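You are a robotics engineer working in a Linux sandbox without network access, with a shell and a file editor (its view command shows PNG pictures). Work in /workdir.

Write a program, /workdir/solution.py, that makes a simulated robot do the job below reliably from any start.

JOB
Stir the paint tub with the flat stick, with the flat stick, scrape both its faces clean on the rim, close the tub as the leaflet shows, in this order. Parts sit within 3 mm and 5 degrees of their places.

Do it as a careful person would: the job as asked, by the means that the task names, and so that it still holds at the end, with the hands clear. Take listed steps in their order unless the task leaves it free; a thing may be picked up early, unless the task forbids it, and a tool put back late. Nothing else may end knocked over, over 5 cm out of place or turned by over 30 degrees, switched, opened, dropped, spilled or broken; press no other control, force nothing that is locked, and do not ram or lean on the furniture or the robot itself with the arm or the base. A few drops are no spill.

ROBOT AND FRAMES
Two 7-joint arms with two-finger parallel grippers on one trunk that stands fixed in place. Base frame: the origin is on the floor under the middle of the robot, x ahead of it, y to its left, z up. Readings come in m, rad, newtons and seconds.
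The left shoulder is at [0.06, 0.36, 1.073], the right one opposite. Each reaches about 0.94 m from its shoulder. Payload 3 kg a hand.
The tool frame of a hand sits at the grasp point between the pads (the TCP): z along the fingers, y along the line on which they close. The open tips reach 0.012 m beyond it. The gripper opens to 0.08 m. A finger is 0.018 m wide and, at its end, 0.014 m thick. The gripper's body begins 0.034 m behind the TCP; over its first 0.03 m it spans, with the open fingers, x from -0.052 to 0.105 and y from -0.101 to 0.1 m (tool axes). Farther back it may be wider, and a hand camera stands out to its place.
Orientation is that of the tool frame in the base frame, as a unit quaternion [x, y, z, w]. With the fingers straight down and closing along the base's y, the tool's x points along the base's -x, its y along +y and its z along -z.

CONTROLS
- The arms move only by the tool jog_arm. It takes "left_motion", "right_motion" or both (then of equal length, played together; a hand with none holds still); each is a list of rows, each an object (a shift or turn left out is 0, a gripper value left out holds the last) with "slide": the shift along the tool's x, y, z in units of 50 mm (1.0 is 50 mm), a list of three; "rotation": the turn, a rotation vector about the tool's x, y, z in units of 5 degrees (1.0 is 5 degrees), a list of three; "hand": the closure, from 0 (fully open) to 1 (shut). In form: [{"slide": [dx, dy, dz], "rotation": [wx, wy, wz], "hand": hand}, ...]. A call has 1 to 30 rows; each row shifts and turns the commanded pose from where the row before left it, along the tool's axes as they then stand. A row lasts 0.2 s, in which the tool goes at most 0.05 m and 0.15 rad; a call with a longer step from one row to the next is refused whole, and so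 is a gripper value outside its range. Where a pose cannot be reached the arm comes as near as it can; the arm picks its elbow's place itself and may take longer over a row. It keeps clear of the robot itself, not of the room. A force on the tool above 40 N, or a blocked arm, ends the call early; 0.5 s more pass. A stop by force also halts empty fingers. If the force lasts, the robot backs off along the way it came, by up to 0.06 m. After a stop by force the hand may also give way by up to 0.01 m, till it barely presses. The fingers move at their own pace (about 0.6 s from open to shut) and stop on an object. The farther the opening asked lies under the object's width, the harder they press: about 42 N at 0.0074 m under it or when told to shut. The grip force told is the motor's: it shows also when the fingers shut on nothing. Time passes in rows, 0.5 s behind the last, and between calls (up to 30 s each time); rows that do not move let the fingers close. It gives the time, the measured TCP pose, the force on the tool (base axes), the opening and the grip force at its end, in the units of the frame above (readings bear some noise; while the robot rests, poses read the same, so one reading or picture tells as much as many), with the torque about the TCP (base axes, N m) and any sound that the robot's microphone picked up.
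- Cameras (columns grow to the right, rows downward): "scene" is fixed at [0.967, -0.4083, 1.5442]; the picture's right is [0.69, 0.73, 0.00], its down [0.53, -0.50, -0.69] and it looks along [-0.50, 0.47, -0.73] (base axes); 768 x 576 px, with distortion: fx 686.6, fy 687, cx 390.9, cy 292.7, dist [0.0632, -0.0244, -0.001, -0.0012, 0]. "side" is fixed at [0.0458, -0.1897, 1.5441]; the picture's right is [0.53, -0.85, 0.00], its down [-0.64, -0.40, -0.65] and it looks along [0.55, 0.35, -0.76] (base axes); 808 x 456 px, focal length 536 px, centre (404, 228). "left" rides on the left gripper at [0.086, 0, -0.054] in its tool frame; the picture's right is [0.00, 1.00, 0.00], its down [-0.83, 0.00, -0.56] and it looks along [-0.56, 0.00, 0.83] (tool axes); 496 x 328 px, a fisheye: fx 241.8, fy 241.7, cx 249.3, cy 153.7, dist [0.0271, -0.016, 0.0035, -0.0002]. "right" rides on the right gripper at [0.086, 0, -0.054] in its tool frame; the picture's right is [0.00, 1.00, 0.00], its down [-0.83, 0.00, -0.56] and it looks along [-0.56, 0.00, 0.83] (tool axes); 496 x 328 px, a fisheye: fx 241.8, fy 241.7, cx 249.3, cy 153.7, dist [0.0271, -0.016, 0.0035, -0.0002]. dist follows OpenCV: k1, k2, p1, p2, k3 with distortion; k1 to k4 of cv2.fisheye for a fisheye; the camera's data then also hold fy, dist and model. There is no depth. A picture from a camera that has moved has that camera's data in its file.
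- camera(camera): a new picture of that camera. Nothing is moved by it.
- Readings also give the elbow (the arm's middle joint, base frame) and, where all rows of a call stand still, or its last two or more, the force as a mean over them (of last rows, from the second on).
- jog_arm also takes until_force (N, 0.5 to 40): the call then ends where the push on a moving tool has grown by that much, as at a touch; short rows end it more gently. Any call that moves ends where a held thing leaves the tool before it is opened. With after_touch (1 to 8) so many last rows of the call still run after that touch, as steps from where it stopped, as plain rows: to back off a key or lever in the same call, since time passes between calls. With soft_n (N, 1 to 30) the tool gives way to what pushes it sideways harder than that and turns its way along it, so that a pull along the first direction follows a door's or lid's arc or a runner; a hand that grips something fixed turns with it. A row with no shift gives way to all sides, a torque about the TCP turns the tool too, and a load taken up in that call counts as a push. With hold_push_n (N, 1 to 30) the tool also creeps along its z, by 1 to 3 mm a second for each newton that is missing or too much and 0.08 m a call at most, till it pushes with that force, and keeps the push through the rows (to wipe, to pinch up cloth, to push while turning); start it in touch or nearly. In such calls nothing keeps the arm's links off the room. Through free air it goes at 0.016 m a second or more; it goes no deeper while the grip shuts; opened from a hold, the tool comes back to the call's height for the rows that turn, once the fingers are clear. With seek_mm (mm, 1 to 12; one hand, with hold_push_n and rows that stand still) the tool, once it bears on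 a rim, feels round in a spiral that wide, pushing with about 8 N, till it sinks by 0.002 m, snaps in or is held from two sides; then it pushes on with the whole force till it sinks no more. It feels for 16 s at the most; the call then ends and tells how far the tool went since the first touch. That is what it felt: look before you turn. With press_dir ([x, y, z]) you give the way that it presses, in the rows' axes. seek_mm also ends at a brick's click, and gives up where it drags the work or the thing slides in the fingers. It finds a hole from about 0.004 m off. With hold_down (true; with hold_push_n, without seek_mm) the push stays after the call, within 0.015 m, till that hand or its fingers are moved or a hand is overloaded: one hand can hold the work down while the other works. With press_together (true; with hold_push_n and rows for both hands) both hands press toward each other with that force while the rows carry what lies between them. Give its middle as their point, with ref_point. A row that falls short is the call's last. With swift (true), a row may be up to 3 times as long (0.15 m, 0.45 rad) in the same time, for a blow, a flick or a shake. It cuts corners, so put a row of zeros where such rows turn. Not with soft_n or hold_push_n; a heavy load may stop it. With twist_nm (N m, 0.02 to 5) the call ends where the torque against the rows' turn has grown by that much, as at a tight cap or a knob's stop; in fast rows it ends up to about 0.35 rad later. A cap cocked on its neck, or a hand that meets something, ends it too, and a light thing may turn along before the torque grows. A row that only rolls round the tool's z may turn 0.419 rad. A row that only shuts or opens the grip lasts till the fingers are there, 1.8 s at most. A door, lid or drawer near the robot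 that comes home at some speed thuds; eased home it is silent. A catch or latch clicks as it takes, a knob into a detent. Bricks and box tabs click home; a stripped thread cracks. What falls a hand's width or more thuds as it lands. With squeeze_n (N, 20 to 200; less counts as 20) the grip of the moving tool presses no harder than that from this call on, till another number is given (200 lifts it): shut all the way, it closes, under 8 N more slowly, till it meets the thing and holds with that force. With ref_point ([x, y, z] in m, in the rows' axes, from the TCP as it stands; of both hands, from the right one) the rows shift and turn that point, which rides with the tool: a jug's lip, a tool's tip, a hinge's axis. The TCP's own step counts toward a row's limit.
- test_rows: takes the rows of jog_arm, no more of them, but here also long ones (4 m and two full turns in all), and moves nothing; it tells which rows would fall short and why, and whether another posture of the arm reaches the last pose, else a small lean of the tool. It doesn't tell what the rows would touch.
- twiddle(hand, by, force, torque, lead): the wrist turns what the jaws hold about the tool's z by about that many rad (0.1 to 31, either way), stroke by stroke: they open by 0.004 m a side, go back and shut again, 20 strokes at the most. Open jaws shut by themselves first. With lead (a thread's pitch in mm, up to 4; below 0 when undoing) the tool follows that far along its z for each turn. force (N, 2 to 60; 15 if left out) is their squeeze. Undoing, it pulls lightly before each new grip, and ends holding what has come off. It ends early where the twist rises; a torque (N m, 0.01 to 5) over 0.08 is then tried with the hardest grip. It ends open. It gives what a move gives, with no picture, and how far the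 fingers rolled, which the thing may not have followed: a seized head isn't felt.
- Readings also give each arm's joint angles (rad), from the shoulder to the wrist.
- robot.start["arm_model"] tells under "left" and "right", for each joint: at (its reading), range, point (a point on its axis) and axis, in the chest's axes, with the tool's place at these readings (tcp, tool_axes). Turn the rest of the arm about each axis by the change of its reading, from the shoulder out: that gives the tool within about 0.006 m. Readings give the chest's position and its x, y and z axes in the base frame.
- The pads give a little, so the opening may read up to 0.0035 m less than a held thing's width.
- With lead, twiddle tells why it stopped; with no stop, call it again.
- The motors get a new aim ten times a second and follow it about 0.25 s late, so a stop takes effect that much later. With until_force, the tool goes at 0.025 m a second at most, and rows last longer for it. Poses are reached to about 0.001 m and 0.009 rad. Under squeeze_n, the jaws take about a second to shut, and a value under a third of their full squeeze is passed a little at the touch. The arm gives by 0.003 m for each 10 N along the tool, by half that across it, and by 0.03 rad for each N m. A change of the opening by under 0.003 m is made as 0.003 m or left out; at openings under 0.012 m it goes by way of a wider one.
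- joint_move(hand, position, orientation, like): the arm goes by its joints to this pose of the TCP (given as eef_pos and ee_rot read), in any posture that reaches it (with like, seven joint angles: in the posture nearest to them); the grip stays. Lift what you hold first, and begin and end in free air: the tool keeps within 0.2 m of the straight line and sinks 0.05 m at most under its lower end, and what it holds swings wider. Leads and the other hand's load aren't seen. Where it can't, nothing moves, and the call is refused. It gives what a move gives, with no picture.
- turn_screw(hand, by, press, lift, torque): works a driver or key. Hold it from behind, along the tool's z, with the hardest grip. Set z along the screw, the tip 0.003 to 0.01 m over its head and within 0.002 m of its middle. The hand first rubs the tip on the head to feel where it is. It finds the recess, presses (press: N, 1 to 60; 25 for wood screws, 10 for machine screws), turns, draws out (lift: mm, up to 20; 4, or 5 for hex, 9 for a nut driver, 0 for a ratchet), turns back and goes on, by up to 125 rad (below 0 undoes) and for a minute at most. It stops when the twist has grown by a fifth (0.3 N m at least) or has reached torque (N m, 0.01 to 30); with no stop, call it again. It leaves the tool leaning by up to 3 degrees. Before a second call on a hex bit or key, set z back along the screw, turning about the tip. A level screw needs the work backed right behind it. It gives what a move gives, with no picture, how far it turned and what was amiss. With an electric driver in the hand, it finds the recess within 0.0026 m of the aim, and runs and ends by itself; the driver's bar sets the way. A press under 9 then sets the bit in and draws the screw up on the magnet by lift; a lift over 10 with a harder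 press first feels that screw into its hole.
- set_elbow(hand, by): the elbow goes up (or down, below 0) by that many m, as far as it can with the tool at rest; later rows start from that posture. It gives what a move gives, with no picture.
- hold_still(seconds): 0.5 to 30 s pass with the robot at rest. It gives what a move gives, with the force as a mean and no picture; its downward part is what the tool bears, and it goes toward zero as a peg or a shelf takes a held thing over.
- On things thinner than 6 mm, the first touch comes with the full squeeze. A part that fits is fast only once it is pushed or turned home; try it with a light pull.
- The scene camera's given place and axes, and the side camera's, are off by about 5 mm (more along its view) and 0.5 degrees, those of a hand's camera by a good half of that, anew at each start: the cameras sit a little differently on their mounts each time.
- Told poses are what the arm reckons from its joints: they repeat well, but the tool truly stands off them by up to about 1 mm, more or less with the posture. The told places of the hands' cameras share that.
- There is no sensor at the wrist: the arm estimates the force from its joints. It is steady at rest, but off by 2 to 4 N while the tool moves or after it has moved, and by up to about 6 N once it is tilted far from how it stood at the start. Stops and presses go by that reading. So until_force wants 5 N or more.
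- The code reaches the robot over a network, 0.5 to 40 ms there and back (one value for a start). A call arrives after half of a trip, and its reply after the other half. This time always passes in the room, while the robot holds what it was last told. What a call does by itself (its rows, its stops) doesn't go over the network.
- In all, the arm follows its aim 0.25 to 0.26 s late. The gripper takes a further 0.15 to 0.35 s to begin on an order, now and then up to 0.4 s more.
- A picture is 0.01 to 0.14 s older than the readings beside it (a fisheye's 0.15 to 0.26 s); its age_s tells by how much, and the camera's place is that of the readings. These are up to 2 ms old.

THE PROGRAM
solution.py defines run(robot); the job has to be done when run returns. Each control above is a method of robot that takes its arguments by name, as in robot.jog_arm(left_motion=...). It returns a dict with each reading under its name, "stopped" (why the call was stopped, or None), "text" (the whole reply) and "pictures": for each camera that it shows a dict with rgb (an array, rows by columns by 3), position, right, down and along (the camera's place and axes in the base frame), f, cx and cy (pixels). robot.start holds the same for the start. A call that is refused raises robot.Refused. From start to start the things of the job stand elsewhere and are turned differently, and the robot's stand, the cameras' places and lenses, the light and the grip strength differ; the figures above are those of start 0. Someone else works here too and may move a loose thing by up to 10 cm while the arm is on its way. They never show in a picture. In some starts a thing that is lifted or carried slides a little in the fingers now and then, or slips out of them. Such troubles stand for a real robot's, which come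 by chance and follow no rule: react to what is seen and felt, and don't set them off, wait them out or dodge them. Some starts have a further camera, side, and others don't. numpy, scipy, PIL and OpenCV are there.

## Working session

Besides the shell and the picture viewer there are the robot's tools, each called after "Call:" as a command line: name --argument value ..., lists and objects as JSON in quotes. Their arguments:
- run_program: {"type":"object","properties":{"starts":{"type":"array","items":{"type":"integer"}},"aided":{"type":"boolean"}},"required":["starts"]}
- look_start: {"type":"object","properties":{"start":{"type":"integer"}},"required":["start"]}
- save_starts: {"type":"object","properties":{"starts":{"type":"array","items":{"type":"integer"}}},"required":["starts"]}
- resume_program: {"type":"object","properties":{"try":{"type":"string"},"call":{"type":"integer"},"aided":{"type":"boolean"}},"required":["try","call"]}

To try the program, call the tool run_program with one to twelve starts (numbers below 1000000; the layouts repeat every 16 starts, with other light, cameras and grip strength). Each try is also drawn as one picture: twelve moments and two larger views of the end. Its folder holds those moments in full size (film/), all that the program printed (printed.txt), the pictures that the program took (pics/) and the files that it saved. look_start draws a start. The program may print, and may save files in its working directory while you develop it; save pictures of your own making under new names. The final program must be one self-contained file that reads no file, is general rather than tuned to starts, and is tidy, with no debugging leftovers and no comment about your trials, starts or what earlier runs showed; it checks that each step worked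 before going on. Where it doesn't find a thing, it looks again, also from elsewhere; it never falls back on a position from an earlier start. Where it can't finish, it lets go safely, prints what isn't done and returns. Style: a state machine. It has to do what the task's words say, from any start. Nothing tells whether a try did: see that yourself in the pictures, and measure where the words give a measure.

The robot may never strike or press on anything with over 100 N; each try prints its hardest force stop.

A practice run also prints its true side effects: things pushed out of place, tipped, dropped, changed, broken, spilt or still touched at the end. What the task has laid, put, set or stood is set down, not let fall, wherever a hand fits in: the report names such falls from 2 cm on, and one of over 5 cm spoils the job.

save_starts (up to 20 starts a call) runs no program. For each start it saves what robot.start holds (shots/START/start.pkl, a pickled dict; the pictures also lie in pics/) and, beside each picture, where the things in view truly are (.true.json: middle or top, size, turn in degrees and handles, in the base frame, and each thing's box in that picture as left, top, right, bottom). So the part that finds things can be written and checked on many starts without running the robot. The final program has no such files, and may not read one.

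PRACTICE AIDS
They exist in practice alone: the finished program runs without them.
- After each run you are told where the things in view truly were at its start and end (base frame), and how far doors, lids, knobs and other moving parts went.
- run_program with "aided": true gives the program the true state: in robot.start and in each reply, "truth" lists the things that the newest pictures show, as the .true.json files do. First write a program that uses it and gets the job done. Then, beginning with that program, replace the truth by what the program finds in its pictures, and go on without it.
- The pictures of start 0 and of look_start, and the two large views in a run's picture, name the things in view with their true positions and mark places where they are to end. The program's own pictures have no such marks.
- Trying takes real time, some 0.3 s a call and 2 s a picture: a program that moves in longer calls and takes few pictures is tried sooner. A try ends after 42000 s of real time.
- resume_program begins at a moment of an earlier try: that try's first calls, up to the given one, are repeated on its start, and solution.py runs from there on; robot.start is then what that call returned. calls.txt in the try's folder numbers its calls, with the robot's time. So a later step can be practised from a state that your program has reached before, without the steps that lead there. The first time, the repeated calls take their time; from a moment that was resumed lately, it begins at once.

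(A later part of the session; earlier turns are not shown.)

View /workdir/my/m.png

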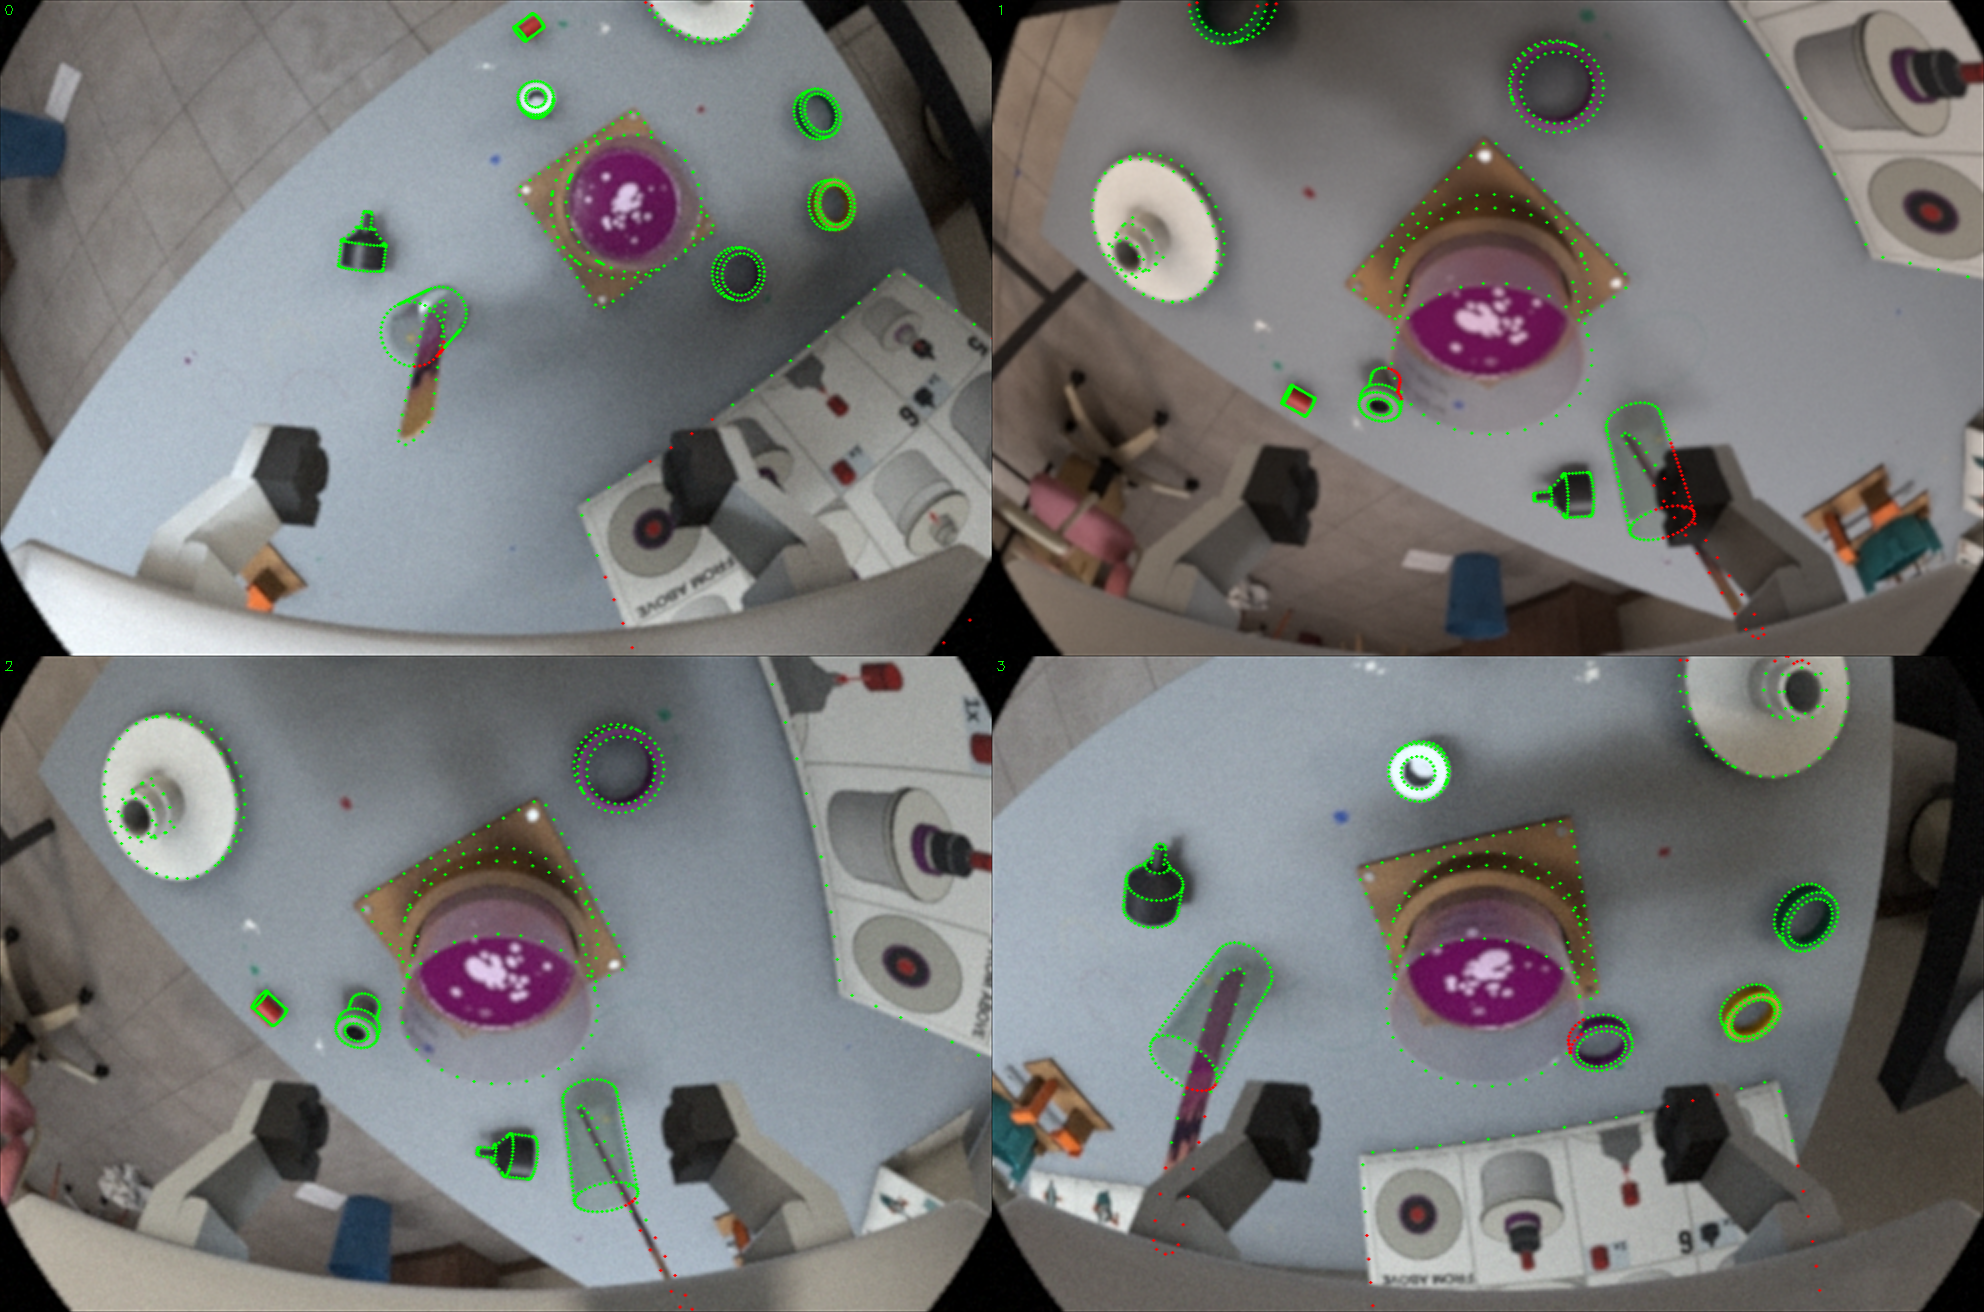

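```bash
cd /workdir && ls -la . src dev 2>/dev/null; wc -l src/*.py; cat src/10_base.py src/20_arm.py src/25_shapes.py
```

```text
.:
total 96
drwxr-xr-x  9 agent agent  4096 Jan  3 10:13 .
drwxr-xr-x 22 root  root   4096 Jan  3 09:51 ..
drwxr-xr-x  2 agent agent  4096 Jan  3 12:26 dev
drwxr-xr-x  2 agent agent  4096 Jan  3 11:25 my
drwxr-xr-x  2 agent agent  4096 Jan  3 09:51 pics
drwxr-xr-x 22 agent agent  4096 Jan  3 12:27 runs
drwxr-xr-x 18 agent agent  4096 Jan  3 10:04 shots
-rw-r--r--  1 agent agent 57673 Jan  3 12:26 solution.py
drwxr-xr-x  2 agent agent  4096 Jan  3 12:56 src
drwxr-xr-x  3 agent agent  4096 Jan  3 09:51 start0

dev:
total 104
drwxr-xr-x 2 agent agent 4096 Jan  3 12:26 .
drwxr-xr-x 9 agent agent 4096 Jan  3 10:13 ..
-rw-r--r-- 1 agent agent 3831 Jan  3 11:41 aid.py
-rw-r--r-- 1 agent agent  615 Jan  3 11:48 common.py
-rwxr-xr-x 1 agent agent  129 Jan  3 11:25 last.sh
-rw-r--r-- 1 agent agent 1467 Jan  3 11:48 log.py
-rwxr-xr-x 1 agent agent  141 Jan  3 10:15 mk.sh
-rwxr-xr-x 1 agent agent  125 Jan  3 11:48 mka.sh
-rw-r--r-- 1 agent agent  577 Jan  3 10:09 mont.py
-rw-r--r-- 1 agent agent 1436 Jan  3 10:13 ov.py
-rw-r--r-- 1 agent agent 2467 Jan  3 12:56 rec.py
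-rw-r--r-- 1 agent agent 5854 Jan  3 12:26 sight_aided.py
-rw-r--r-- 1 agent agent 1663 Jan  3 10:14 t1.py
-rw-r--r-- 1 agent agent 1253 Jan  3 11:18 t2.py
-rw-r--r-- 1 agent agent 1783 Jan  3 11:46 t3.py
-rw-r--r-- 1 agent agent  887 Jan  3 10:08 x1.py
-rw-r--r-- 1 agent agent 1415 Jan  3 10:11 x2.py
-rw-r--r-- 1 agent agent 1197 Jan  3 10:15 x3.py
-rw-r--r-- 1 agent agent  848 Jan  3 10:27 x4.py
-rw-r--r-- 1 agent agent 1127 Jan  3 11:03 x5.py
-rw-r--r-- 1 agent agent  919 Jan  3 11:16 x6.py
-rw-r--r-- 1 agent agent 3283 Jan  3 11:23 x7.py
-rw-r--r-- 1 agent agent  649 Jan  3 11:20 x8.py
-rw-r--r-- 1 agent agent 3354 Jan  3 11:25 x9.py
-rw-r--r-- 1 agent agent 2597 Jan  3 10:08 xlib.py

src:
total 84
drwxr-xr-x 2 agent agent  4096 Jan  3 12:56 .
drwxr-xr-x 9 agent agent  4096 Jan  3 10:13 ..
-rw-r--r-- 1 agent agent  2334 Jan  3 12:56 10_base.py
-rw-r--r-- 1 agent agent  5274 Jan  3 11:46 20_arm.py
-rw-r--r-- 1 agent agent  8478 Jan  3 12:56 25_shapes.py
-rw-r--r-- 1 agent agent  3031 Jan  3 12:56 30_camera.py
-rw-r--r-- 1 agent agent  1556 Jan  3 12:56 40_world.py
-rw-r--r-- 1 agent agent 11294 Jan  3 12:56 50_hand.py
-rw-r--r-- 1 agent agent  4995 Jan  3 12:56 60_fit.py
-rw-r--r-- 1 agent agent 11093 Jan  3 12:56 70_plan.py
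-rw-r--r-- 1 agent agent 10177 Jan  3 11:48 80_job.py
  101 src/10_base.py
  114 src/20_arm.py
  186 src/25_shapes.py
   63 src/30_camera.py
   47 src/40_world.py
  229 src/50_hand.py
   91 src/60_fit.py
  223 src/70_plan.py
  250 src/80_job.py
 1304 total
import contextlib
import functools
import itertools
import math
from collections import namedtuple

import cv2
import numpy as np
from scipy import ndimage
from scipy.optimize import least_squares
from scipy.spatial.transform import Rotation

# ---------------------------------------------------------------- geometry

X, Y, Z = np.eye(3)
DEG = math.pi / 180


def unit(v):
    v = np.asarray(v, float)
    return v / np.maximum(np.linalg.norm(v, axis=-1, keepdims=True), 1e-12)


def norm(v):
    return float(np.linalg.norm(v))


def rot(v):
    return Rotation.from_rotvec(v).as_matrix()


def rotvec(R):
    return Rotation.from_matrix(R).as_rotvec()


def angle(a, b):
    return math.acos(np.clip(unit(a) @ unit(b), -1, 1))


def heading(a):
    return np.stack([np.cos(a), np.sin(a), np.zeros_like(a)], -1)


def pose(p=(0, 0, 0), R=np.eye(3)):
    T = np.zeros(np.broadcast_shapes(np.shape(p)[:-1], np.shape(R)[:-2]) + (4, 4))
    T[..., :3, :3], T[..., :3, 3], T[..., 3, 3] = R, p, 1
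    return T


def frame(p, z, y=None):
    """The pose at p with this z axis and a y axis as near to y as may be."""
    z = unit(z)
    if y is None:
        y = Y if abs(z[1]) < 0.9 else X
    y = unit(y - z * (y @ z))
    return pose(p, np.column_stack([np.cross(y, z), y, z]))


def spin(v):
    return pose(R=rot(v))


def shifted(T, d):
    T = T.copy()
    T[..., :3, 3] += d
    return T


def inv(T):
    return np.linalg.inv(T)


def apply(T, points):
    return points @ np.swapaxes(T[..., :3, :3], -1, -2) + T[..., None, :3, 3]


def between(A, B, s):
    """The pose at the fraction s of the straight way from A to B."""
    turn = rotvec(A[:3, :3].T @ B[:3, :3])
    return pose(A[:3, 3] + s * (B[:3, 3] - A[:3, 3]), A[:3, :3] @ rot(turn * s))


def apart(A, B):
    """Distance and angle between two poses."""
    return norm(B[:3, 3] - A[:3, 3]), norm(rotvec(A[:3, :3].T @ B[:3, :3]))


def divide(way, step, turn):
    """The poses after the first along a polyline of poses, at most step and turn apart."""
    out = []
    for A, B in zip(way, way[1:]):
        d, a = apart(A, B)
        n = max(1, math.ceil(max(d / step, a / turn)))
        out += [between(A, B, (i + 1) / n) for i in range(n)]
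    return out


class Trouble(Exception):
    """A step did not work out; the state machine looks again and retries."""


# ---------------------------------------------------------------- arm model

def balls(xs, ys, zs, r):
    return np.array([[x, y, z, r] for x in xs for y in ys for z in zs])


HAND_BALLS = np.vstack([
    balls([-0.016, 0.016], np.linspace(-0.086, 0.086, 9), [-0.05, -0.072], 0.016),
    balls([0], np.linspace(-0.072, 0.072, 5), [-0.1, -0.125], 0.034),
    balls([-0.044], [-0.012, 0.012], [-0.042, -0.06, -0.078], 0.009),
    balls([0.088], [0], [-0.054], 0.022),
    balls([0.075], [0], [-0.08], 0.02),
    balls([0.055], [0], [-0.105], 0.02),
    balls([0], [0], [-0.15, -0.185, -0.215, -0.24], 0.053),
])


FINGER_BALLS = np.vstack([balls([-0.006, 0.006], [0.003, 0.011], [0.009, 0.001], 0.003),
                          balls([0], [0.012], [-0.008], 0.011), balls([0], [0.022], [-0.024], 0.013)])


def finger_balls(opening):
    """Balls that cover both fingers at this opening (or each of these), in the tool frame."""
    one = FINGER_BALLS + np.asarray(opening)[..., None, None] * [0, 0.5, 0, 0]
    return np.concatenate([one, one * [1, -1, 1, 1]], -2)


def place_balls(T, local):
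    centres = apply(T, local[..., :3])
    return np.concatenate([centres, np.broadcast_to(local[..., 3:], centres.shape[:-1] + (1,))], -1)


class Arm:
    """Forward and inverse kinematics of one arm, for many postures at once."""

    def __init__(self, model, chest):
        self.zero = np.array(model["at"])
        self.low, self.high = np.array(model["range"]).T
        self.points = np.array(model["point"]) + chest
        self.axes = unit(model["axis"])
        x, y, z = model["tool_axes"]
        self.tool = frame(np.array(model["tcp"]) + chest, np.array(z), np.array(y))
        self.cross = np.array([np.cross(np.eye(3), a) for a in self.axes])
        self.shoulder, _, upper, elbow, wrist = self.points[:5]
        back = self.axes[4] * np.sign(self.axes[4] @ (elbow - wrist))
        hinge, side = self.axes[3], self.axes[5]
        self.link_balls = [
            (2, np.array([[*(self.shoulder + s * (upper - self.shoulder)), 0.07] for s in (0.3, 0.6, 0.9)]
                         + [[*(elbow + s * hinge), 0.062] for s in (-0.055, 0.055)])),
            (4, np.array([[*(wrist + s * back), 0.06] for s in (0, 0.17, 0.24, 0.31)]
                         + [[*(wrist + s * back + t * side), 0.052]
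                            for s in (0, 0.06, 0.12) for t in (-0.075, 0.075)]))]

    def links(self, q):
        d = np.atleast_2d(q) - self.zero
        T, out = np.eye(4), []
        for i, K in enumerate(self.cross):
            J = np.tile(np.eye(4), (len(d), 1, 1))
            J[:, :3, :3] += np.sin(d[:, i, None, None]) * K + (1 - np.cos(d[:, i, None, None])) * (K @ K)
            J[:, :3, 3] = self.points[i] - J[:, :3, :3] @ self.points[i]
            T = T @ J
            out.append(T)
        return out

    def forward(self, q):
        return self.links(q)[-1] @ self.tool

    def arm_balls(self, q):
        links = self.links(q)
        return np.concatenate([place_balls(links[i], b) for i, b in self.link_balls], 1)

    def solve(self, goals, seeds, rounds=30):
        """Damped least squares from the seeds. Gives the postures and which of them reach."""
        q = np.array(seeds, float)
        for k in range(rounds + 1):
            links = self.links(q)
            T = links[-1] @ self.tool
            error = np.hstack([goals[:, :3, 3] - T[:, :3, 3],
                               0.3 * rotvec(goals[:, :3, :3] @ np.swapaxes(T[:, :3, :3], 1, 2))])
            size = np.linalg.norm(error, axis=1)
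            if k == rounds or size.max() < 1e-4:
                return q, size < 5e-4
            J = np.empty((len(q), 6, 7))
            for i, L in enumerate(links):
                axis = L[:, :3, :3] @ self.axes[i]
                point = L[:, :3, :3] @ self.points[i] + L[:, :3, 3]
                J[:, :3, i], J[:, 3:, i] = np.cross(axis, T[:, :3, 3] - point), 0.3 * axis
            Jt = np.swapaxes(J, 1, 2)
            damping = (1e-5 + 0.02 * size)[:, None, None] * np.eye(6)
            step = (Jt @ np.linalg.solve(J @ Jt + damping, error[..., None]))[..., 0]
            step /= np.maximum(1, np.abs(step).max(1, keepdims=True) / 0.5)
            q = np.clip(q + step, self.low, self.high)

    def seeds(self, goal):
        """Elbow-up postures that face the goal, with several swivels and turns of the wrist."""
        reach = goal[:3, 3] - 0.2 * goal[:3, 2] - self.shoulder
        sign = self.axes[0][2]
        base = sign * math.atan2(reach[1], reach[0])
        out = np.array([[base - 0.6 * s, 0.3, s, 1.7, 0, 1.1, 0] for s in (0, -0.7, 0.7)])
        rolls = []
        for q, T in zip(out, self.forward(out)):
            x = T[:3, :3].T @ goal[:3, 0]
            roll = sign * math.atan2(x[1], x[0])
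            rolls.append([[*q[:6], r] for r in (roll - 2 * math.pi, roll, roll + 2 * math.pi)
                          if self.low[6] - 0.7 < r < self.high[6] + 0.7])
        return np.clip(sum(rolls, []), self.low, self.high)

    def slack(self, q):
        """How far (rad) postures are from a joint's stop, a straight elbow or a straight wrist."""
        q = np.atleast_2d(q)
        stops = np.minimum(q - self.low, self.high - q).min(1)
        return np.minimum(stops, q[:, 3] - 0.55)


# ---------------------------------------------------------------- the shapes of things

TABLE = 0.74
TUB_FLOOR, TUB_HEIGHT, PAINT_LEVEL = 0.006, 0.08, 0.035
STICK_LENGTH = 0.2
LEAFLET_HALF, LEAFLET_RISE, LEAFLET_RUN, LEAFLET_DEPTH = 0.21, 0.265, 0.135, 0.195


def mm(values):
    return np.array(values, float) / 1000


# Round things, along their own z from the foot up: the corners (height, radius) of the outside, and other rims.
PROFILES = {
    "tub": mm([(0, 60), (20, 60), (20, 50), (80, 50)]),
    "glass": mm([(0, 24), (100, 24)]),
    "lid": mm([(0, 54.5), (10.3, 54.5), (10.3, 17.5), (29, 17.5), (29, 15), (41, 15)]),
    "ring": mm([(0, 24), (13, 24)]),
    "sieve": mm([(0, 11), (22, 11), (22, 15), (30, 15)]),
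    "spout": mm([(0, 20.5), (23, 20.5), (33.5, 8.7), (36, 8.7), (36, 4.4), (47, 4.4), (51, 3.4)]),
    "cap": mm([(0, 8.4), (21, 8.4)]),
}
RIMS = {"lid": mm([(41, 12)]), "ring": mm([(0, 19), (13, 19)]), "sieve": mm([(30, 8.5)]), "spout": mm([(0, 16.5)])}

# Flat things: their plane in the thing's frame, the corners of the outline in it, and half the thickness.
SLABS = {
    "tub": (pose([0, 0, -TUB_FLOOR / 2]), mm([(-65, -65), (65, -65), (65, 65), (-65, 65)]), TUB_FLOOR / 2),
    "stick": (spin(X * 90 * DEG), mm([(-12.5, 8), (-9, 2), (-4, 0), (4, 0), (9, 2), (12.5, 8), (12.5, 190),
                                      (9, 197), (4, 200), (-4, 200), (-9, 197), (-12.5, 190)]), 0.001),
    "leaflet": (spin(X * math.atan2(LEAFLET_RISE, LEAFLET_RUN)),
                mm([(-210, 0), (210, 0), (210, 297), (-210, 297)]), 0.0005),
}

# What the camera sees of its own gripper, in the tool frame; the finger is the one at +y, with the jaws shut.
FINGER_BOXES = mm([[(-9.5, -0.8, -10), (9.5, 14.5, 12.5)], [(-10, 5, -20), (10, 24, 0)], [(-11, 12, -36), (11, 36, -14)]])
PALM_BOX = mm([(-33, -110, -100), (33, 110, -33)])

# How the parts can lie on the table: tilt of the axis and height of the foot. The first is the handiest.
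RESTS = {
    "lid": [(0.0, 0.0)],
    "ring": [(0.0, 0.0)],
    "sieve": [(0.0, 0.0)],
    "spout": [(90 * DEG, 0.0205), (121 * DEG, 0.0295), (0.0, 0.0)],
    "cap": [(90 * DEG, 0.0084), (0.0, 0.0)],
}


def kind_of(name):
    return name.split()[-1]


def levelled(P):
    """The same pose of a round thing, turned about its axis so that its y axis is level."""
    return frame(P[:3, 3], P[:3, 2], np.cross(Z, P[:3, 2]) if abs(P[2, 2]) < 0.97 else Y)


def yaw_of(P):
    return math.atan2(-P[0, 1], P[1, 1])


@functools.cache
def cylinders(kind, pick=max):
    """Cylinders (from, to, radius) round a thing or, with pick=min, inside it."""
    if kind == "stick":
        return [(0.0, STICK_LENGTH, 0.0125)]
    out = [(-TUB_FLOOR, 0.0, 0.092)] if kind == "tub" and pick is max else []
    for a, b in zip(PROFILES[kind], PROFILES[kind][1:]):
        if b[0] > a[0]:
            cuts = np.linspace(a, b, 2 + int(abs(b[1] - a[1]) / 0.004))
            out += [(p[0], q[0], pick(p[1], q[1])) for p, q in zip(cuts, cuts[1:])]
    return out


def middle_of(name, T):
    return T[..., :3, 3] + T[..., :3, 2] * cylinders(kind_of(name))[-1][1] / 2


def cover(name):
    """Balls that cover a thing, in its own frame."""
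    out = []
    for low, high, radius in cylinders(kind_of(name)):
        r = min(radius, max(high - low, 0.006) / 2)
        around = [0 * X] if radius - r < 0.002 else [(radius - r) * heading(a * 30 * DEG) for a in range(12)]
        for z in np.linspace(low + r, high - r, math.ceil(max(high - low - 2 * r, 0) / (1.5 * r)) + 1):
            out += [[*(p + z * Z), r] for p in around]
    return np.array(out)


def distance_to(name, T, points):
    """Distance of points from the thing at T, below zero inside it."""
    local = (points - T[:3, 3]) @ T[:3, :3]
    x, y, z = np.moveaxis(local, -1, 0)
    if name == "leaflet":
        front = (z * LEAFLET_RUN - y * LEAFLET_RISE) / math.hypot(LEAFLET_RUN, LEAFLET_RISE)
        return np.maximum.reduce([np.abs(x) - LEAFLET_HALF, front, z - LEAFLET_RISE, y - LEAFLET_DEPTH]) - 0.004
    gaps = []
    for low, high, radius in cylinders(kind_of(name)):
        a, b = np.hypot(x, y) - radius, np.maximum(low - z, z - high)
        gaps.append(np.hypot(np.maximum(a, 0), np.maximum(b, 0)) + np.minimum(np.maximum(a, b), 0))
    return np.minimum.reduce(gaps)


def sight_lines(T, points, eye):
    """Starts and ways of the lines from points to the eye, in the frame T."""
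    return (points - T[:3, 3]) @ T[:3, :3], (eye - points) @ T[:3, :3]


def span(start, way, low, high):
    """The stretch (0 to 1) of lines in which a coordinate lies between low and high."""
    way = np.where(np.abs(way) < 1e-9, 1e-9, way)
    a, b = (low - start) / way, (high - start) / way
    return np.maximum(np.minimum(a, b), 0), np.minimum(np.maximum(a, b), 1)


def crosses_box(start, way, low, high):
    first, last = span(start, way, low, high)
    return first.max(-1) < last.min(-1)


def crosses_round(kind, start, way, margin):
    nearest = -(start[..., :2] * way[..., :2]).sum(-1) / np.maximum((way[..., :2] ** 2).sum(-1), 1e-12)
    hit = np.zeros(nearest.shape, bool)
    for low, high, radius in cylinders(kind, min):
        first, last = span(start[..., 2], way[..., 2], low - margin, high + margin)
        t = np.clip(nearest, first, last)
        hit |= (first < last) & (np.hypot(start[..., 0] + t * way[..., 0], start[..., 1] + t * way[..., 1]) < radius + margin)
    return hit


def hides(name, T, points, eye, margin):
    """Whether the thing at T, grown by the margin, stands between points and the eye."""
    kind = kind_of(name)
    if kind in PROFILES:
        return crosses_round(kind, *sight_lines(T, points, eye), margin)
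    plane, corners, half = SLABS[kind]
    return crosses_box(*sight_lines(T @ plane, points, eye),
                       np.r_[corners.min(0), -half] - margin, np.r_[corners.max(0), half] + margin)


def round_lines(kind, eye, spacing):
    """Points and directions on the rims and on the flanks of a round thing, for each eye in its frame."""
    profile = PROFILES[kind]
    closed = np.vstack([[0, 0], profile, [profile[-1, 0], 0]])
    ways = unit(np.diff(closed, axis=0))
    convex = ways[:-1, 1] * ways[1:, 0] - ways[:-1, 0] * ways[1:, 1] > 0.4
    for height, radius in [*profile[convex], *RIMS.get(kind, [])]:
        a = np.linspace(0, 2 * math.pi, max(round(2 * math.pi * radius / spacing), 8), endpoint=False)
        out = np.broadcast_to(heading(a), (len(eye), len(a), 3))
        yield radius * out + height * Z, np.cross(Z, out)
    for (h0, r0), (h1, r1) in zip(profile, profile[1:]):
        if h1 - h0 > 0.003:
            touch = (r0 - (eye[:, 2] - h0) * (r0 - r1) / (h1 - h0)) / np.maximum(np.hypot(eye[:, 0], eye[:, 1]), 1e-6)
            count = max(round((h1 - h0) / spacing), 1)
            s = ((np.arange(count) + 0.5) / count)[:, None]
            for side in (1, -1):
                out = heading(np.arctan2(eye[:, 1], eye[:, 0]) + side * np.arccos(np.clip(touch, -1, 1)))[:, None]
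                along = ((r1 - r0) * out + (h1 - h0) * Z) * (np.abs(touch) < 1)[:, None, None]
                yield r0 * out + h0 * Z + s * along, along + 0 * s


def flat_lines(kind, eye, spacing):
    """Points and directions on the silhouette of a flat thing, for each eye in its frame."""
    plane, corners, half = SLABS[kind]
    eye = apply(inv(plane), eye)
    corners = np.pad(corners, ((0, 0), (0, 1)))
    for a, b in zip(corners, np.roll(corners, -1, 0)):
        count = max(round(norm(b - a) / spacing), 1)
        edge_seen = (eye - a) @ np.cross(b - a, Z) > 0
        depth = half * np.sign(eye[:, 2]) * np.where(edge_seen, -1, 1)
        points = a + np.outer((np.arange(count) + 0.5) / count, b - a) + depth[:, None, None] * Z
        yield apply(plane, points), 0 * points + plane[:3, :3] @ (b - a)


def outline(name, poses, eye, spacing):
    """For each pose of a thing: points on its edges, their directions, and which of them it does not hide itself."""
    kind = kind_of(name)
    eye = apply(inv(poses), eye[None])[:, 0]
    lines = [*(round_lines(kind, eye, spacing) if kind in PROFILES else ()),
             *(flat_lines(kind, eye, spacing) if kind in SLABS else ())]
    points, tangents = (np.concatenate(parts, 1) for parts in zip(*lines))
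    seen = tangents.any(-1)
    if kind in PROFILES:
        seen &= ~crosses_round(kind, points, eye[:, None] - points, -0.0002)
    return apply(poses, points), tangents @ np.swapaxes(poses[:, :3, :3], 1, 2), seen
```

```bash
cd /workdir && cat src/30_camera.py src/40_world.py src/50_hand.py
```

```text
# ---------------------------------------------------------------- the hands' cameras

def camera_pose(picture):
    return frame(picture["position"], picture["along"], np.array(picture["down"]))


class View:
    """One picture of a hand's fisheye camera, with the state of that hand."""

    def __init__(self, picture, hand):
        self.hand, self.tool, self.opening, self.told = hand, hand.pose, hand.width, camera_pose(picture)
        self.focal = np.array([picture["f"], picture["fy"]])
        self.centre = np.array([picture["cx"], picture["cy"]])
        self.dist = picture["dist"]
        self.rgb = np.asarray(picture["rgb"], np.float32)
        self.tone = np.log(self.rgb + 25)
        logs = np.log(cv2.GaussianBlur(self.rgb, (0, 0), 0.8) + 8)
        self.brightness = logs.max(-1)
        chroma = logs[..., [0, 2]] - logs[..., 1:2]
        self.chroma = chroma - np.median(chroma[:220, 100:-100], axis=(0, 1))

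    @property
    def pose(self):
        return self.told @ self.hand.camera_error

    @property
    def eye(self):
        return self.pose[:3, 3]

    def project(self, points):
        c = (points - self.eye) @ self.pose[:3, :3]
        r = np.maximum(np.hypot(c[..., 0], c[..., 1]), 1e-9)
        t, k = np.minimum(np.arctan2(r, c[..., 2]), 1.5), self.dist
        bent = t * (1 + t ** 2 * (k[0] + t ** 2 * (k[1] + t ** 2 * (k[2] + t ** 2 * k[3]))))
        return c[..., :2] * (bent / r)[..., None] * self.focal + self.centre

    def sample(self, image, points):
        """The values of an image of this view where these points of the room are seen."""
        pixels = self.project(points).astype(np.float32).reshape(-1, 2)
        count = len(pixels)
        pixels = np.pad(pixels, ((0, -count % 1024), (0, 0))).reshape(-1, 1024, 2)
        values = cv2.remap(image, pixels, None, cv2.INTER_LINEAR, borderMode=cv2.BORDER_REPLICATE)
        return values.reshape(-1, *image.shape[2:])[:count].reshape(points.shape[:-1] + image.shape[2:])

    def pixel_steps(self, points, tangents):
        """Shifts in the room that move points of a line by one pixel across it and along it."""
        ray = points - self.eye
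        size = np.linalg.norm(ray, axis=-1, keepdims=True) / self.focal[0]
        across = unit(np.cross(ray, tangents))
        return across * size, unit(np.cross(across, ray)) * size

    def shows(self, points):
        """Whether points lie in the picture and clear of the camera's own gripper."""
        pixels = self.project(points)
        seen = ((pixels > 4) & (pixels < np.array(self.rgb.shape[1::-1]) - 5)).all(-1)
        seen &= np.linalg.norm(pixels - self.centre, axis=-1) < 1.06 * self.focal[0]
        start, way = sight_lines(self.tool, points, self.eye)
        start_right, way_right = start * [1, -1, 1], way * [1, -1, 1]
        for low, high in FINGER_BOXES + self.opening / 2 * Y:
            seen &= ~(crosses_box(start, way, low, high) | crosses_box(start_right, way_right, low, high))
        return seen & ~crosses_box(start, way, *PALM_BOX)


# ---------------------------------------------------------------- the room

SIDE_LIMIT = 0.58


class World:
    """Where things were last seen, how far balls stay from them, and what they hide."""

    def __init__(self):
        self.things = {}
        self.footholds = []

    @contextlib.contextmanager
    def without(self, name):
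        things = self.things
        self.things = {other: T for other, T in things.items() if other != name}
        try:
            yield
        finally:
            self.things = things

    def gap_to_things(self, spheres, skip=()):
        gap = SIDE_LIMIT - np.abs(spheres[..., 1])
        for name, T in self.things.items():
            if name not in skip:
                gap = np.minimum(gap, distance_to(name, T, spheres[..., :3]))
        return (gap - spheres[..., 3]).min(-1)

    @staticmethod
    def gap_to_table(spheres):
        return (spheres[..., 2] - spheres[..., 3] - TABLE).min(-1)

    def gap(self, spheres, skip=()):
        return np.minimum(self.gap_to_things(spheres, skip), self.gap_to_table(spheres))

    def in_sight(self, view, points, name, margin=0.0015):
        """Whether the view shows these points of the named thing; the glass hides nothing."""
        seen = view.shows(points)
        live = np.nonzero(seen)
        hidden = np.zeros(len(live[0]), bool)
        for other, T in self.things.items():
            if other not in (name, "glass"):
                hidden |= hides(other, T, points[live], view.eye, margin)
        seen[live] = ~hidden
        return seen


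# ---------------------------------------------------------------- moving a hand

OPEN = 0.08


class Hand:
    """One arm with its gripper and camera."""

    def __init__(self, robot, side, world, readings):
        self.robot, self.side, self.world, self.readings = robot, side, world, readings
        self.arm = Arm(robot.start["arm_model"][side], np.array(robot.start["chest position"]))
        self.aim = self.pose
        self.mount = inv(self.pose) @ camera_pose(robot.start["pictures"][side])
        self.camera_error = pose()
        self.other = None
        self.rest = self.arm.solve(frame([0.3, 0.39 * np.sign(self.arm.shoulder[1]), 1.25], -Z, Y)[None],
                                   [[0, -0.95, 0, 2.4, 0, 1.7, 0]])[0][0]
        self.load = None
        self.in_hand = None
        self.grip = 0.0
        self.opening = OPEN
        self.random = np.random.default_rng(0)

    def read(self, name):
        return np.array(self.readings[f"{self.side}_{name}"], float)

    @property
    def pose(self):
        return pose(self.read("eef_pos"), Rotation.from_quat(self.read("ee_rot")).as_matrix())

    @property
    def joints(self):
        return self.read("joint angles")

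    @property
    def width(self):
        return float(self.read("width"))

    @property
    def station(self):
        """The posture that the other arm has to reckon with: an empty hand is parked while that one works."""
        return self.joints if self.load else self.rest

    def call(self, control, **arguments):
        reply = getattr(self.robot, control)(**arguments)
        self.readings.update(reply)
        return reply

    # -- clearance

    def body(self, q):
        """Balls of the whole arm in these postures, with what the hand holds."""
        local = [HAND_BALLS, finger_balls(self.opening)]
        if self.load:
            local.append(place_balls(self.in_hand, cover(self.load)))
        return np.concatenate([self.arm.arm_balls(q), place_balls(self.arm.forward(q), np.vstack(local))], 1)

    def gap_to_robot(self, spheres, posture):
        """Distance from the other arm in that posture and from the mast between the two."""
        arm = self.other.arm
        hand = apply(arm.forward(posture)[0], -0.07 * Z[None])[0]
        other = np.vstack([arm.arm_balls(posture)[0], place_balls(arm.forward(posture)[0], HAND_BALLS[-4:]),
                           [*hand, 0.115], [*arm.shoulder, 0.12]])
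        d = np.linalg.norm(spheres[..., None, :3] - other[:, :3], axis=-1) - other[:, 3]
        mast = np.hypot(spheres[..., 0], spheres[..., 1]) - 0.08
        return (np.minimum(d.min(-1), mast) - spheres[..., 3]).min(-1)

    def follow(self, ways, start=None):
        """For each way (a row of poses): the best posture to begin in, and the room (m) that it leaves."""
        seeds = [self.arm.seeds(way[0]) if start is None else [start] for way in ways]
        owner = np.repeat(np.arange(len(ways)), [len(s) for s in seeds])
        q, ok = self.arm.solve(ways[owner, 0], np.vstack(seeds))
        first, room = q, np.where(ok, 1.0, -1.0)
        for k in range(ways.shape[1]):
            live = np.flatnonzero(room > 0)
            if not len(live):
                break
            q = q.copy()
            q[live], ok = self.arm.solve(ways[owner[live], k], q[live], 12)
            links = self.arm.arm_balls(q[live])
            wrist = place_balls(ways[owner[live], k], HAND_BALLS[-4:])
            room[live] = np.minimum.reduce([
                room[live], np.where(ok, 1, -1), 0.1 * self.arm.slack(q[live]), self.world.gap(links) - 0.01,
                self.gap_to_robot(np.concatenate([links, wrist], 1), self.other.station) - 0.03])
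        ease = np.minimum(room, 0.035) - 0.004 * np.abs(first[:, 2]) - 0.001 * np.abs(first[:, 6] - self.joints[6])
        best = [max(np.flatnonzero(owner == i), key=lambda j: ease[j] - (room[j] <= 0)) for i in range(len(ways))]
        return first[best], room[best]

    def rate(self, ways, opening, touching=(), start=None, bias=0.0):
        """A cost for each way, infinite where it cannot be taken, and the posture to begin it in."""
        body = place_balls(ways, HAND_BALLS)
        fingers = place_balls(ways, finger_balls(np.reshape(opening, (-1, 1))))
        gap = np.minimum(self.world.gap_to_things(body), self.world.gap_to_things(fingers, touching)).min(1)
        gap = np.minimum(gap, 2 * self.world.gap_to_table(body).min(1))
        rough = 3 * np.maximum(1 - gap / 0.018, 0) ** 2 + bias
        free = np.flatnonzero((gap > 0.003) & (self.world.gap_to_table(fingers).min(1) > 0))
        free = free[np.argsort(rough[free])[:1200]]
        cost, q = np.full(len(ways), np.inf), np.zeros((len(ways), 7))
        if len(free):
            q[free], room = self.follow(ways[free], start)
            strain = 3 * np.maximum(1 - room / 0.03, 0) ** 2 + 0.02 * np.abs(q[free, 6] - self.joints[6])
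            cost[free] = np.where(room > 0.002, rough[free] + strain, np.inf)
        return cost, q

    # -- moves

    def jog(self, rows, **options):
        return self.call("jog_arm", **{f"{self.side}_motion": rows}, **options)

    def send(self, way, step, turn=0.12, **options):
        """Commands straight moves through these poses. Gives the last reply."""
        poses = divide([self.aim, *way], step, turn)
        for i in range(0, len(poses), 30):
            chunk = [self.aim] + poses[i:i + 30]
            steps = [inv(A) @ B for A, B in zip(chunk, chunk[1:])]
            reply = self.jog([{"slide": (D[:3, 3] / 0.05).tolist(),
                               "rotation": (rotvec(D[:3, :3]) / (5 * DEG)).tolist()} for D in steps], **options)
            if reply["stopped"] or "out of reach" in reply["text"]:
                self.aim = min(divide(chunk, 0.0002, 0.002), key=lambda T: np.dot(apart(T, self.pose), [1, 0.1]))
                if apart(self.aim, self.pose)[0] > 0.003:
                    self.aim = self.pose
                break
            self.aim = chunk[-1]
        return reply

    def glide(self, *way, step=0.025, turn=0.12):
        """Straight moves through free air. Raises Trouble where the arm is stopped or falls short."""
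        for _ in range(2):
            reply = self.send(way, step, turn)
            if reply["stopped"]:
                raise Trouble(f"the {self.side} hand was stopped: {reply['stopped']}")
            distance, turned = apart(self.pose, way[-1])
            if distance < 0.004 and turned < 0.04:
                return
            self.aim, way = self.pose, way[-1:]
        raise Trouble(f"the {self.side} hand fell short by {distance:.3f} m")

    def feel(self, goal, force, step=0.004):
        """A slow straight move that ends at a touch. Tells whether there was one."""
        reply = self.send([goal], step, until_force=force)
        if self.load and not self.holds():
            raise Trouble(f"the {self.load} has left the {self.side} hand")
        return bool(reply["stopped"])

    def holds(self):
        return self.load is not None and self.width > max(self.grip - 0.004, 0.0008)

    def settle(self, goal, within=0.0006):
        """Trims the aim until the hand really stands at the goal."""
        for _ in range(3):
            error = goal[:3, 3] - self.pose[:3, 3]
            if norm(error) < within:
                return
            self.send([shifted(self.aim, 0.7 * error)], 0.01)

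    def jaws(self, opening, **options):
        self.opening = opening
        return self.jog([{"hand": float(1 - opening / OPEN)}], **options)

    def route_room(self, routes):
        """Clearance of routes in joint space (each a row of postures), apart from their very ends."""
        s = np.linspace(0, 1, 13)[:, None]
        legs = routes[:, :-1, None] * (1 - s) + routes[:, 1:, None] * s
        q = legs.reshape(-1, 7)
        spheres = self.body(q)
        gap = np.minimum(self.world.gap(spheres, skip=(self.load,)),
                         self.gap_to_robot(spheres[:, spheres[0, :, 3] > 0.03], self.other.joints) - 0.02)
        tool = self.arm.forward(q)[:, :3, 3]
        gap = np.minimum(gap, np.linalg.norm(tool[:, :2] - self.arm.shoulder[:2], axis=1) - 0.18)
        gap = gap.reshape(len(routes), -1)
        ends = np.minimum(gap[:, :1], gap[:, -1:])
        return (gap - np.clip(ends - 0.004, 0.002, 0.03)).min(1)

    def travel(self, goal, q):
        """Through free air to the goal, arriving in the posture q."""
        start = self.joints
        route = np.array([start, q])
        if self.route_room(route[None])[0] < 0:
            route = self.detour(start, q)
        for a, b in zip(route, route[1:]):
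            n = math.ceil(max(np.abs(b - a)[:6].max() / 0.9, abs(b[6] - a[6]) / 2.5, 0.01))
            for k in range(1, n + 1):
                via = a + (b - a) * k / n
                T = goal if np.allclose(via, q) else self.arm.forward(via)[0]
                try:
                    reply = self.call("joint_move", hand=self.side, position=T[:3, 3].tolist(),
                                      orientation=Rotation.from_matrix(T[:3, :3]).as_quat().tolist(),
                                      like=via.tolist())
                except self.robot.Refused as refusal:
                    raise Trouble(f"no way for the {self.side} arm: {refusal}") from None
                self.aim = self.pose if reply["stopped"] else T
                if reply["stopped"]:
                    raise Trouble(f"the {self.side} arm was stopped: {reply['stopped']}")

    def detour(self, start, end):
        ends = np.array([start, end])
        for spread in (0.0, 0.1, 0.2, 0.35, 0.5):
            lifts = np.array([[0.0, 0.04, 0.08, 0.14, 0.2, 0.28]]).T * Z
            raised = [self.arm.solve(np.array([shifted(T, d) for d in lifts]), np.tile(q, (6, 1)))[0]
                      for T, q in zip(self.arm.forward(ends), ends)]
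            routes = np.array([[start, a, (a + b) / 2, b, end] for a in raised[0] for b in raised[1]])
            routes[:, 2] = np.clip(routes[:, 2] + self.random.normal(0, spread, (len(routes), 7)),
                                   self.arm.low + 0.05, self.arm.high - 0.05)
            routes = routes[self.route_room(routes) >= 0]
            if len(routes):
                route = routes[np.linalg.norm(np.diff(routes, axis=1), axis=2).sum(1).argmin()]
                if not spread:
                    route = np.delete(route, 2, 0)
                return route[np.r_[True, np.abs(np.diff(route, axis=0)).max(1) > 1e-3]]
        raise Trouble(f"no clear way for the {self.side} arm")

    def go(self, goals, bias=0.0):
        """Through free air to the easiest of the goals. Gives its index, or None where none can be reached."""
        cost, q = self.rate(goals[:, None], self.opening, bias=bias)
        cost += 0.05 * np.abs(q - self.joints).sum(1)
        best = cost.argmin()
        if not np.isfinite(cost[best]):
            return None
        self.other.park()
        self.travel(goals[best], q[best])
        return best

    def park(self):
        goal = self.arm.forward(self.rest)[0]
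        if not self.load and apart(self.pose, goal)[0] > 0.02:
            self.travel(goal, self.rest)

    def look(self):
        return View(self.robot.camera(camera=self.side)["pictures"][self.side], self)
```

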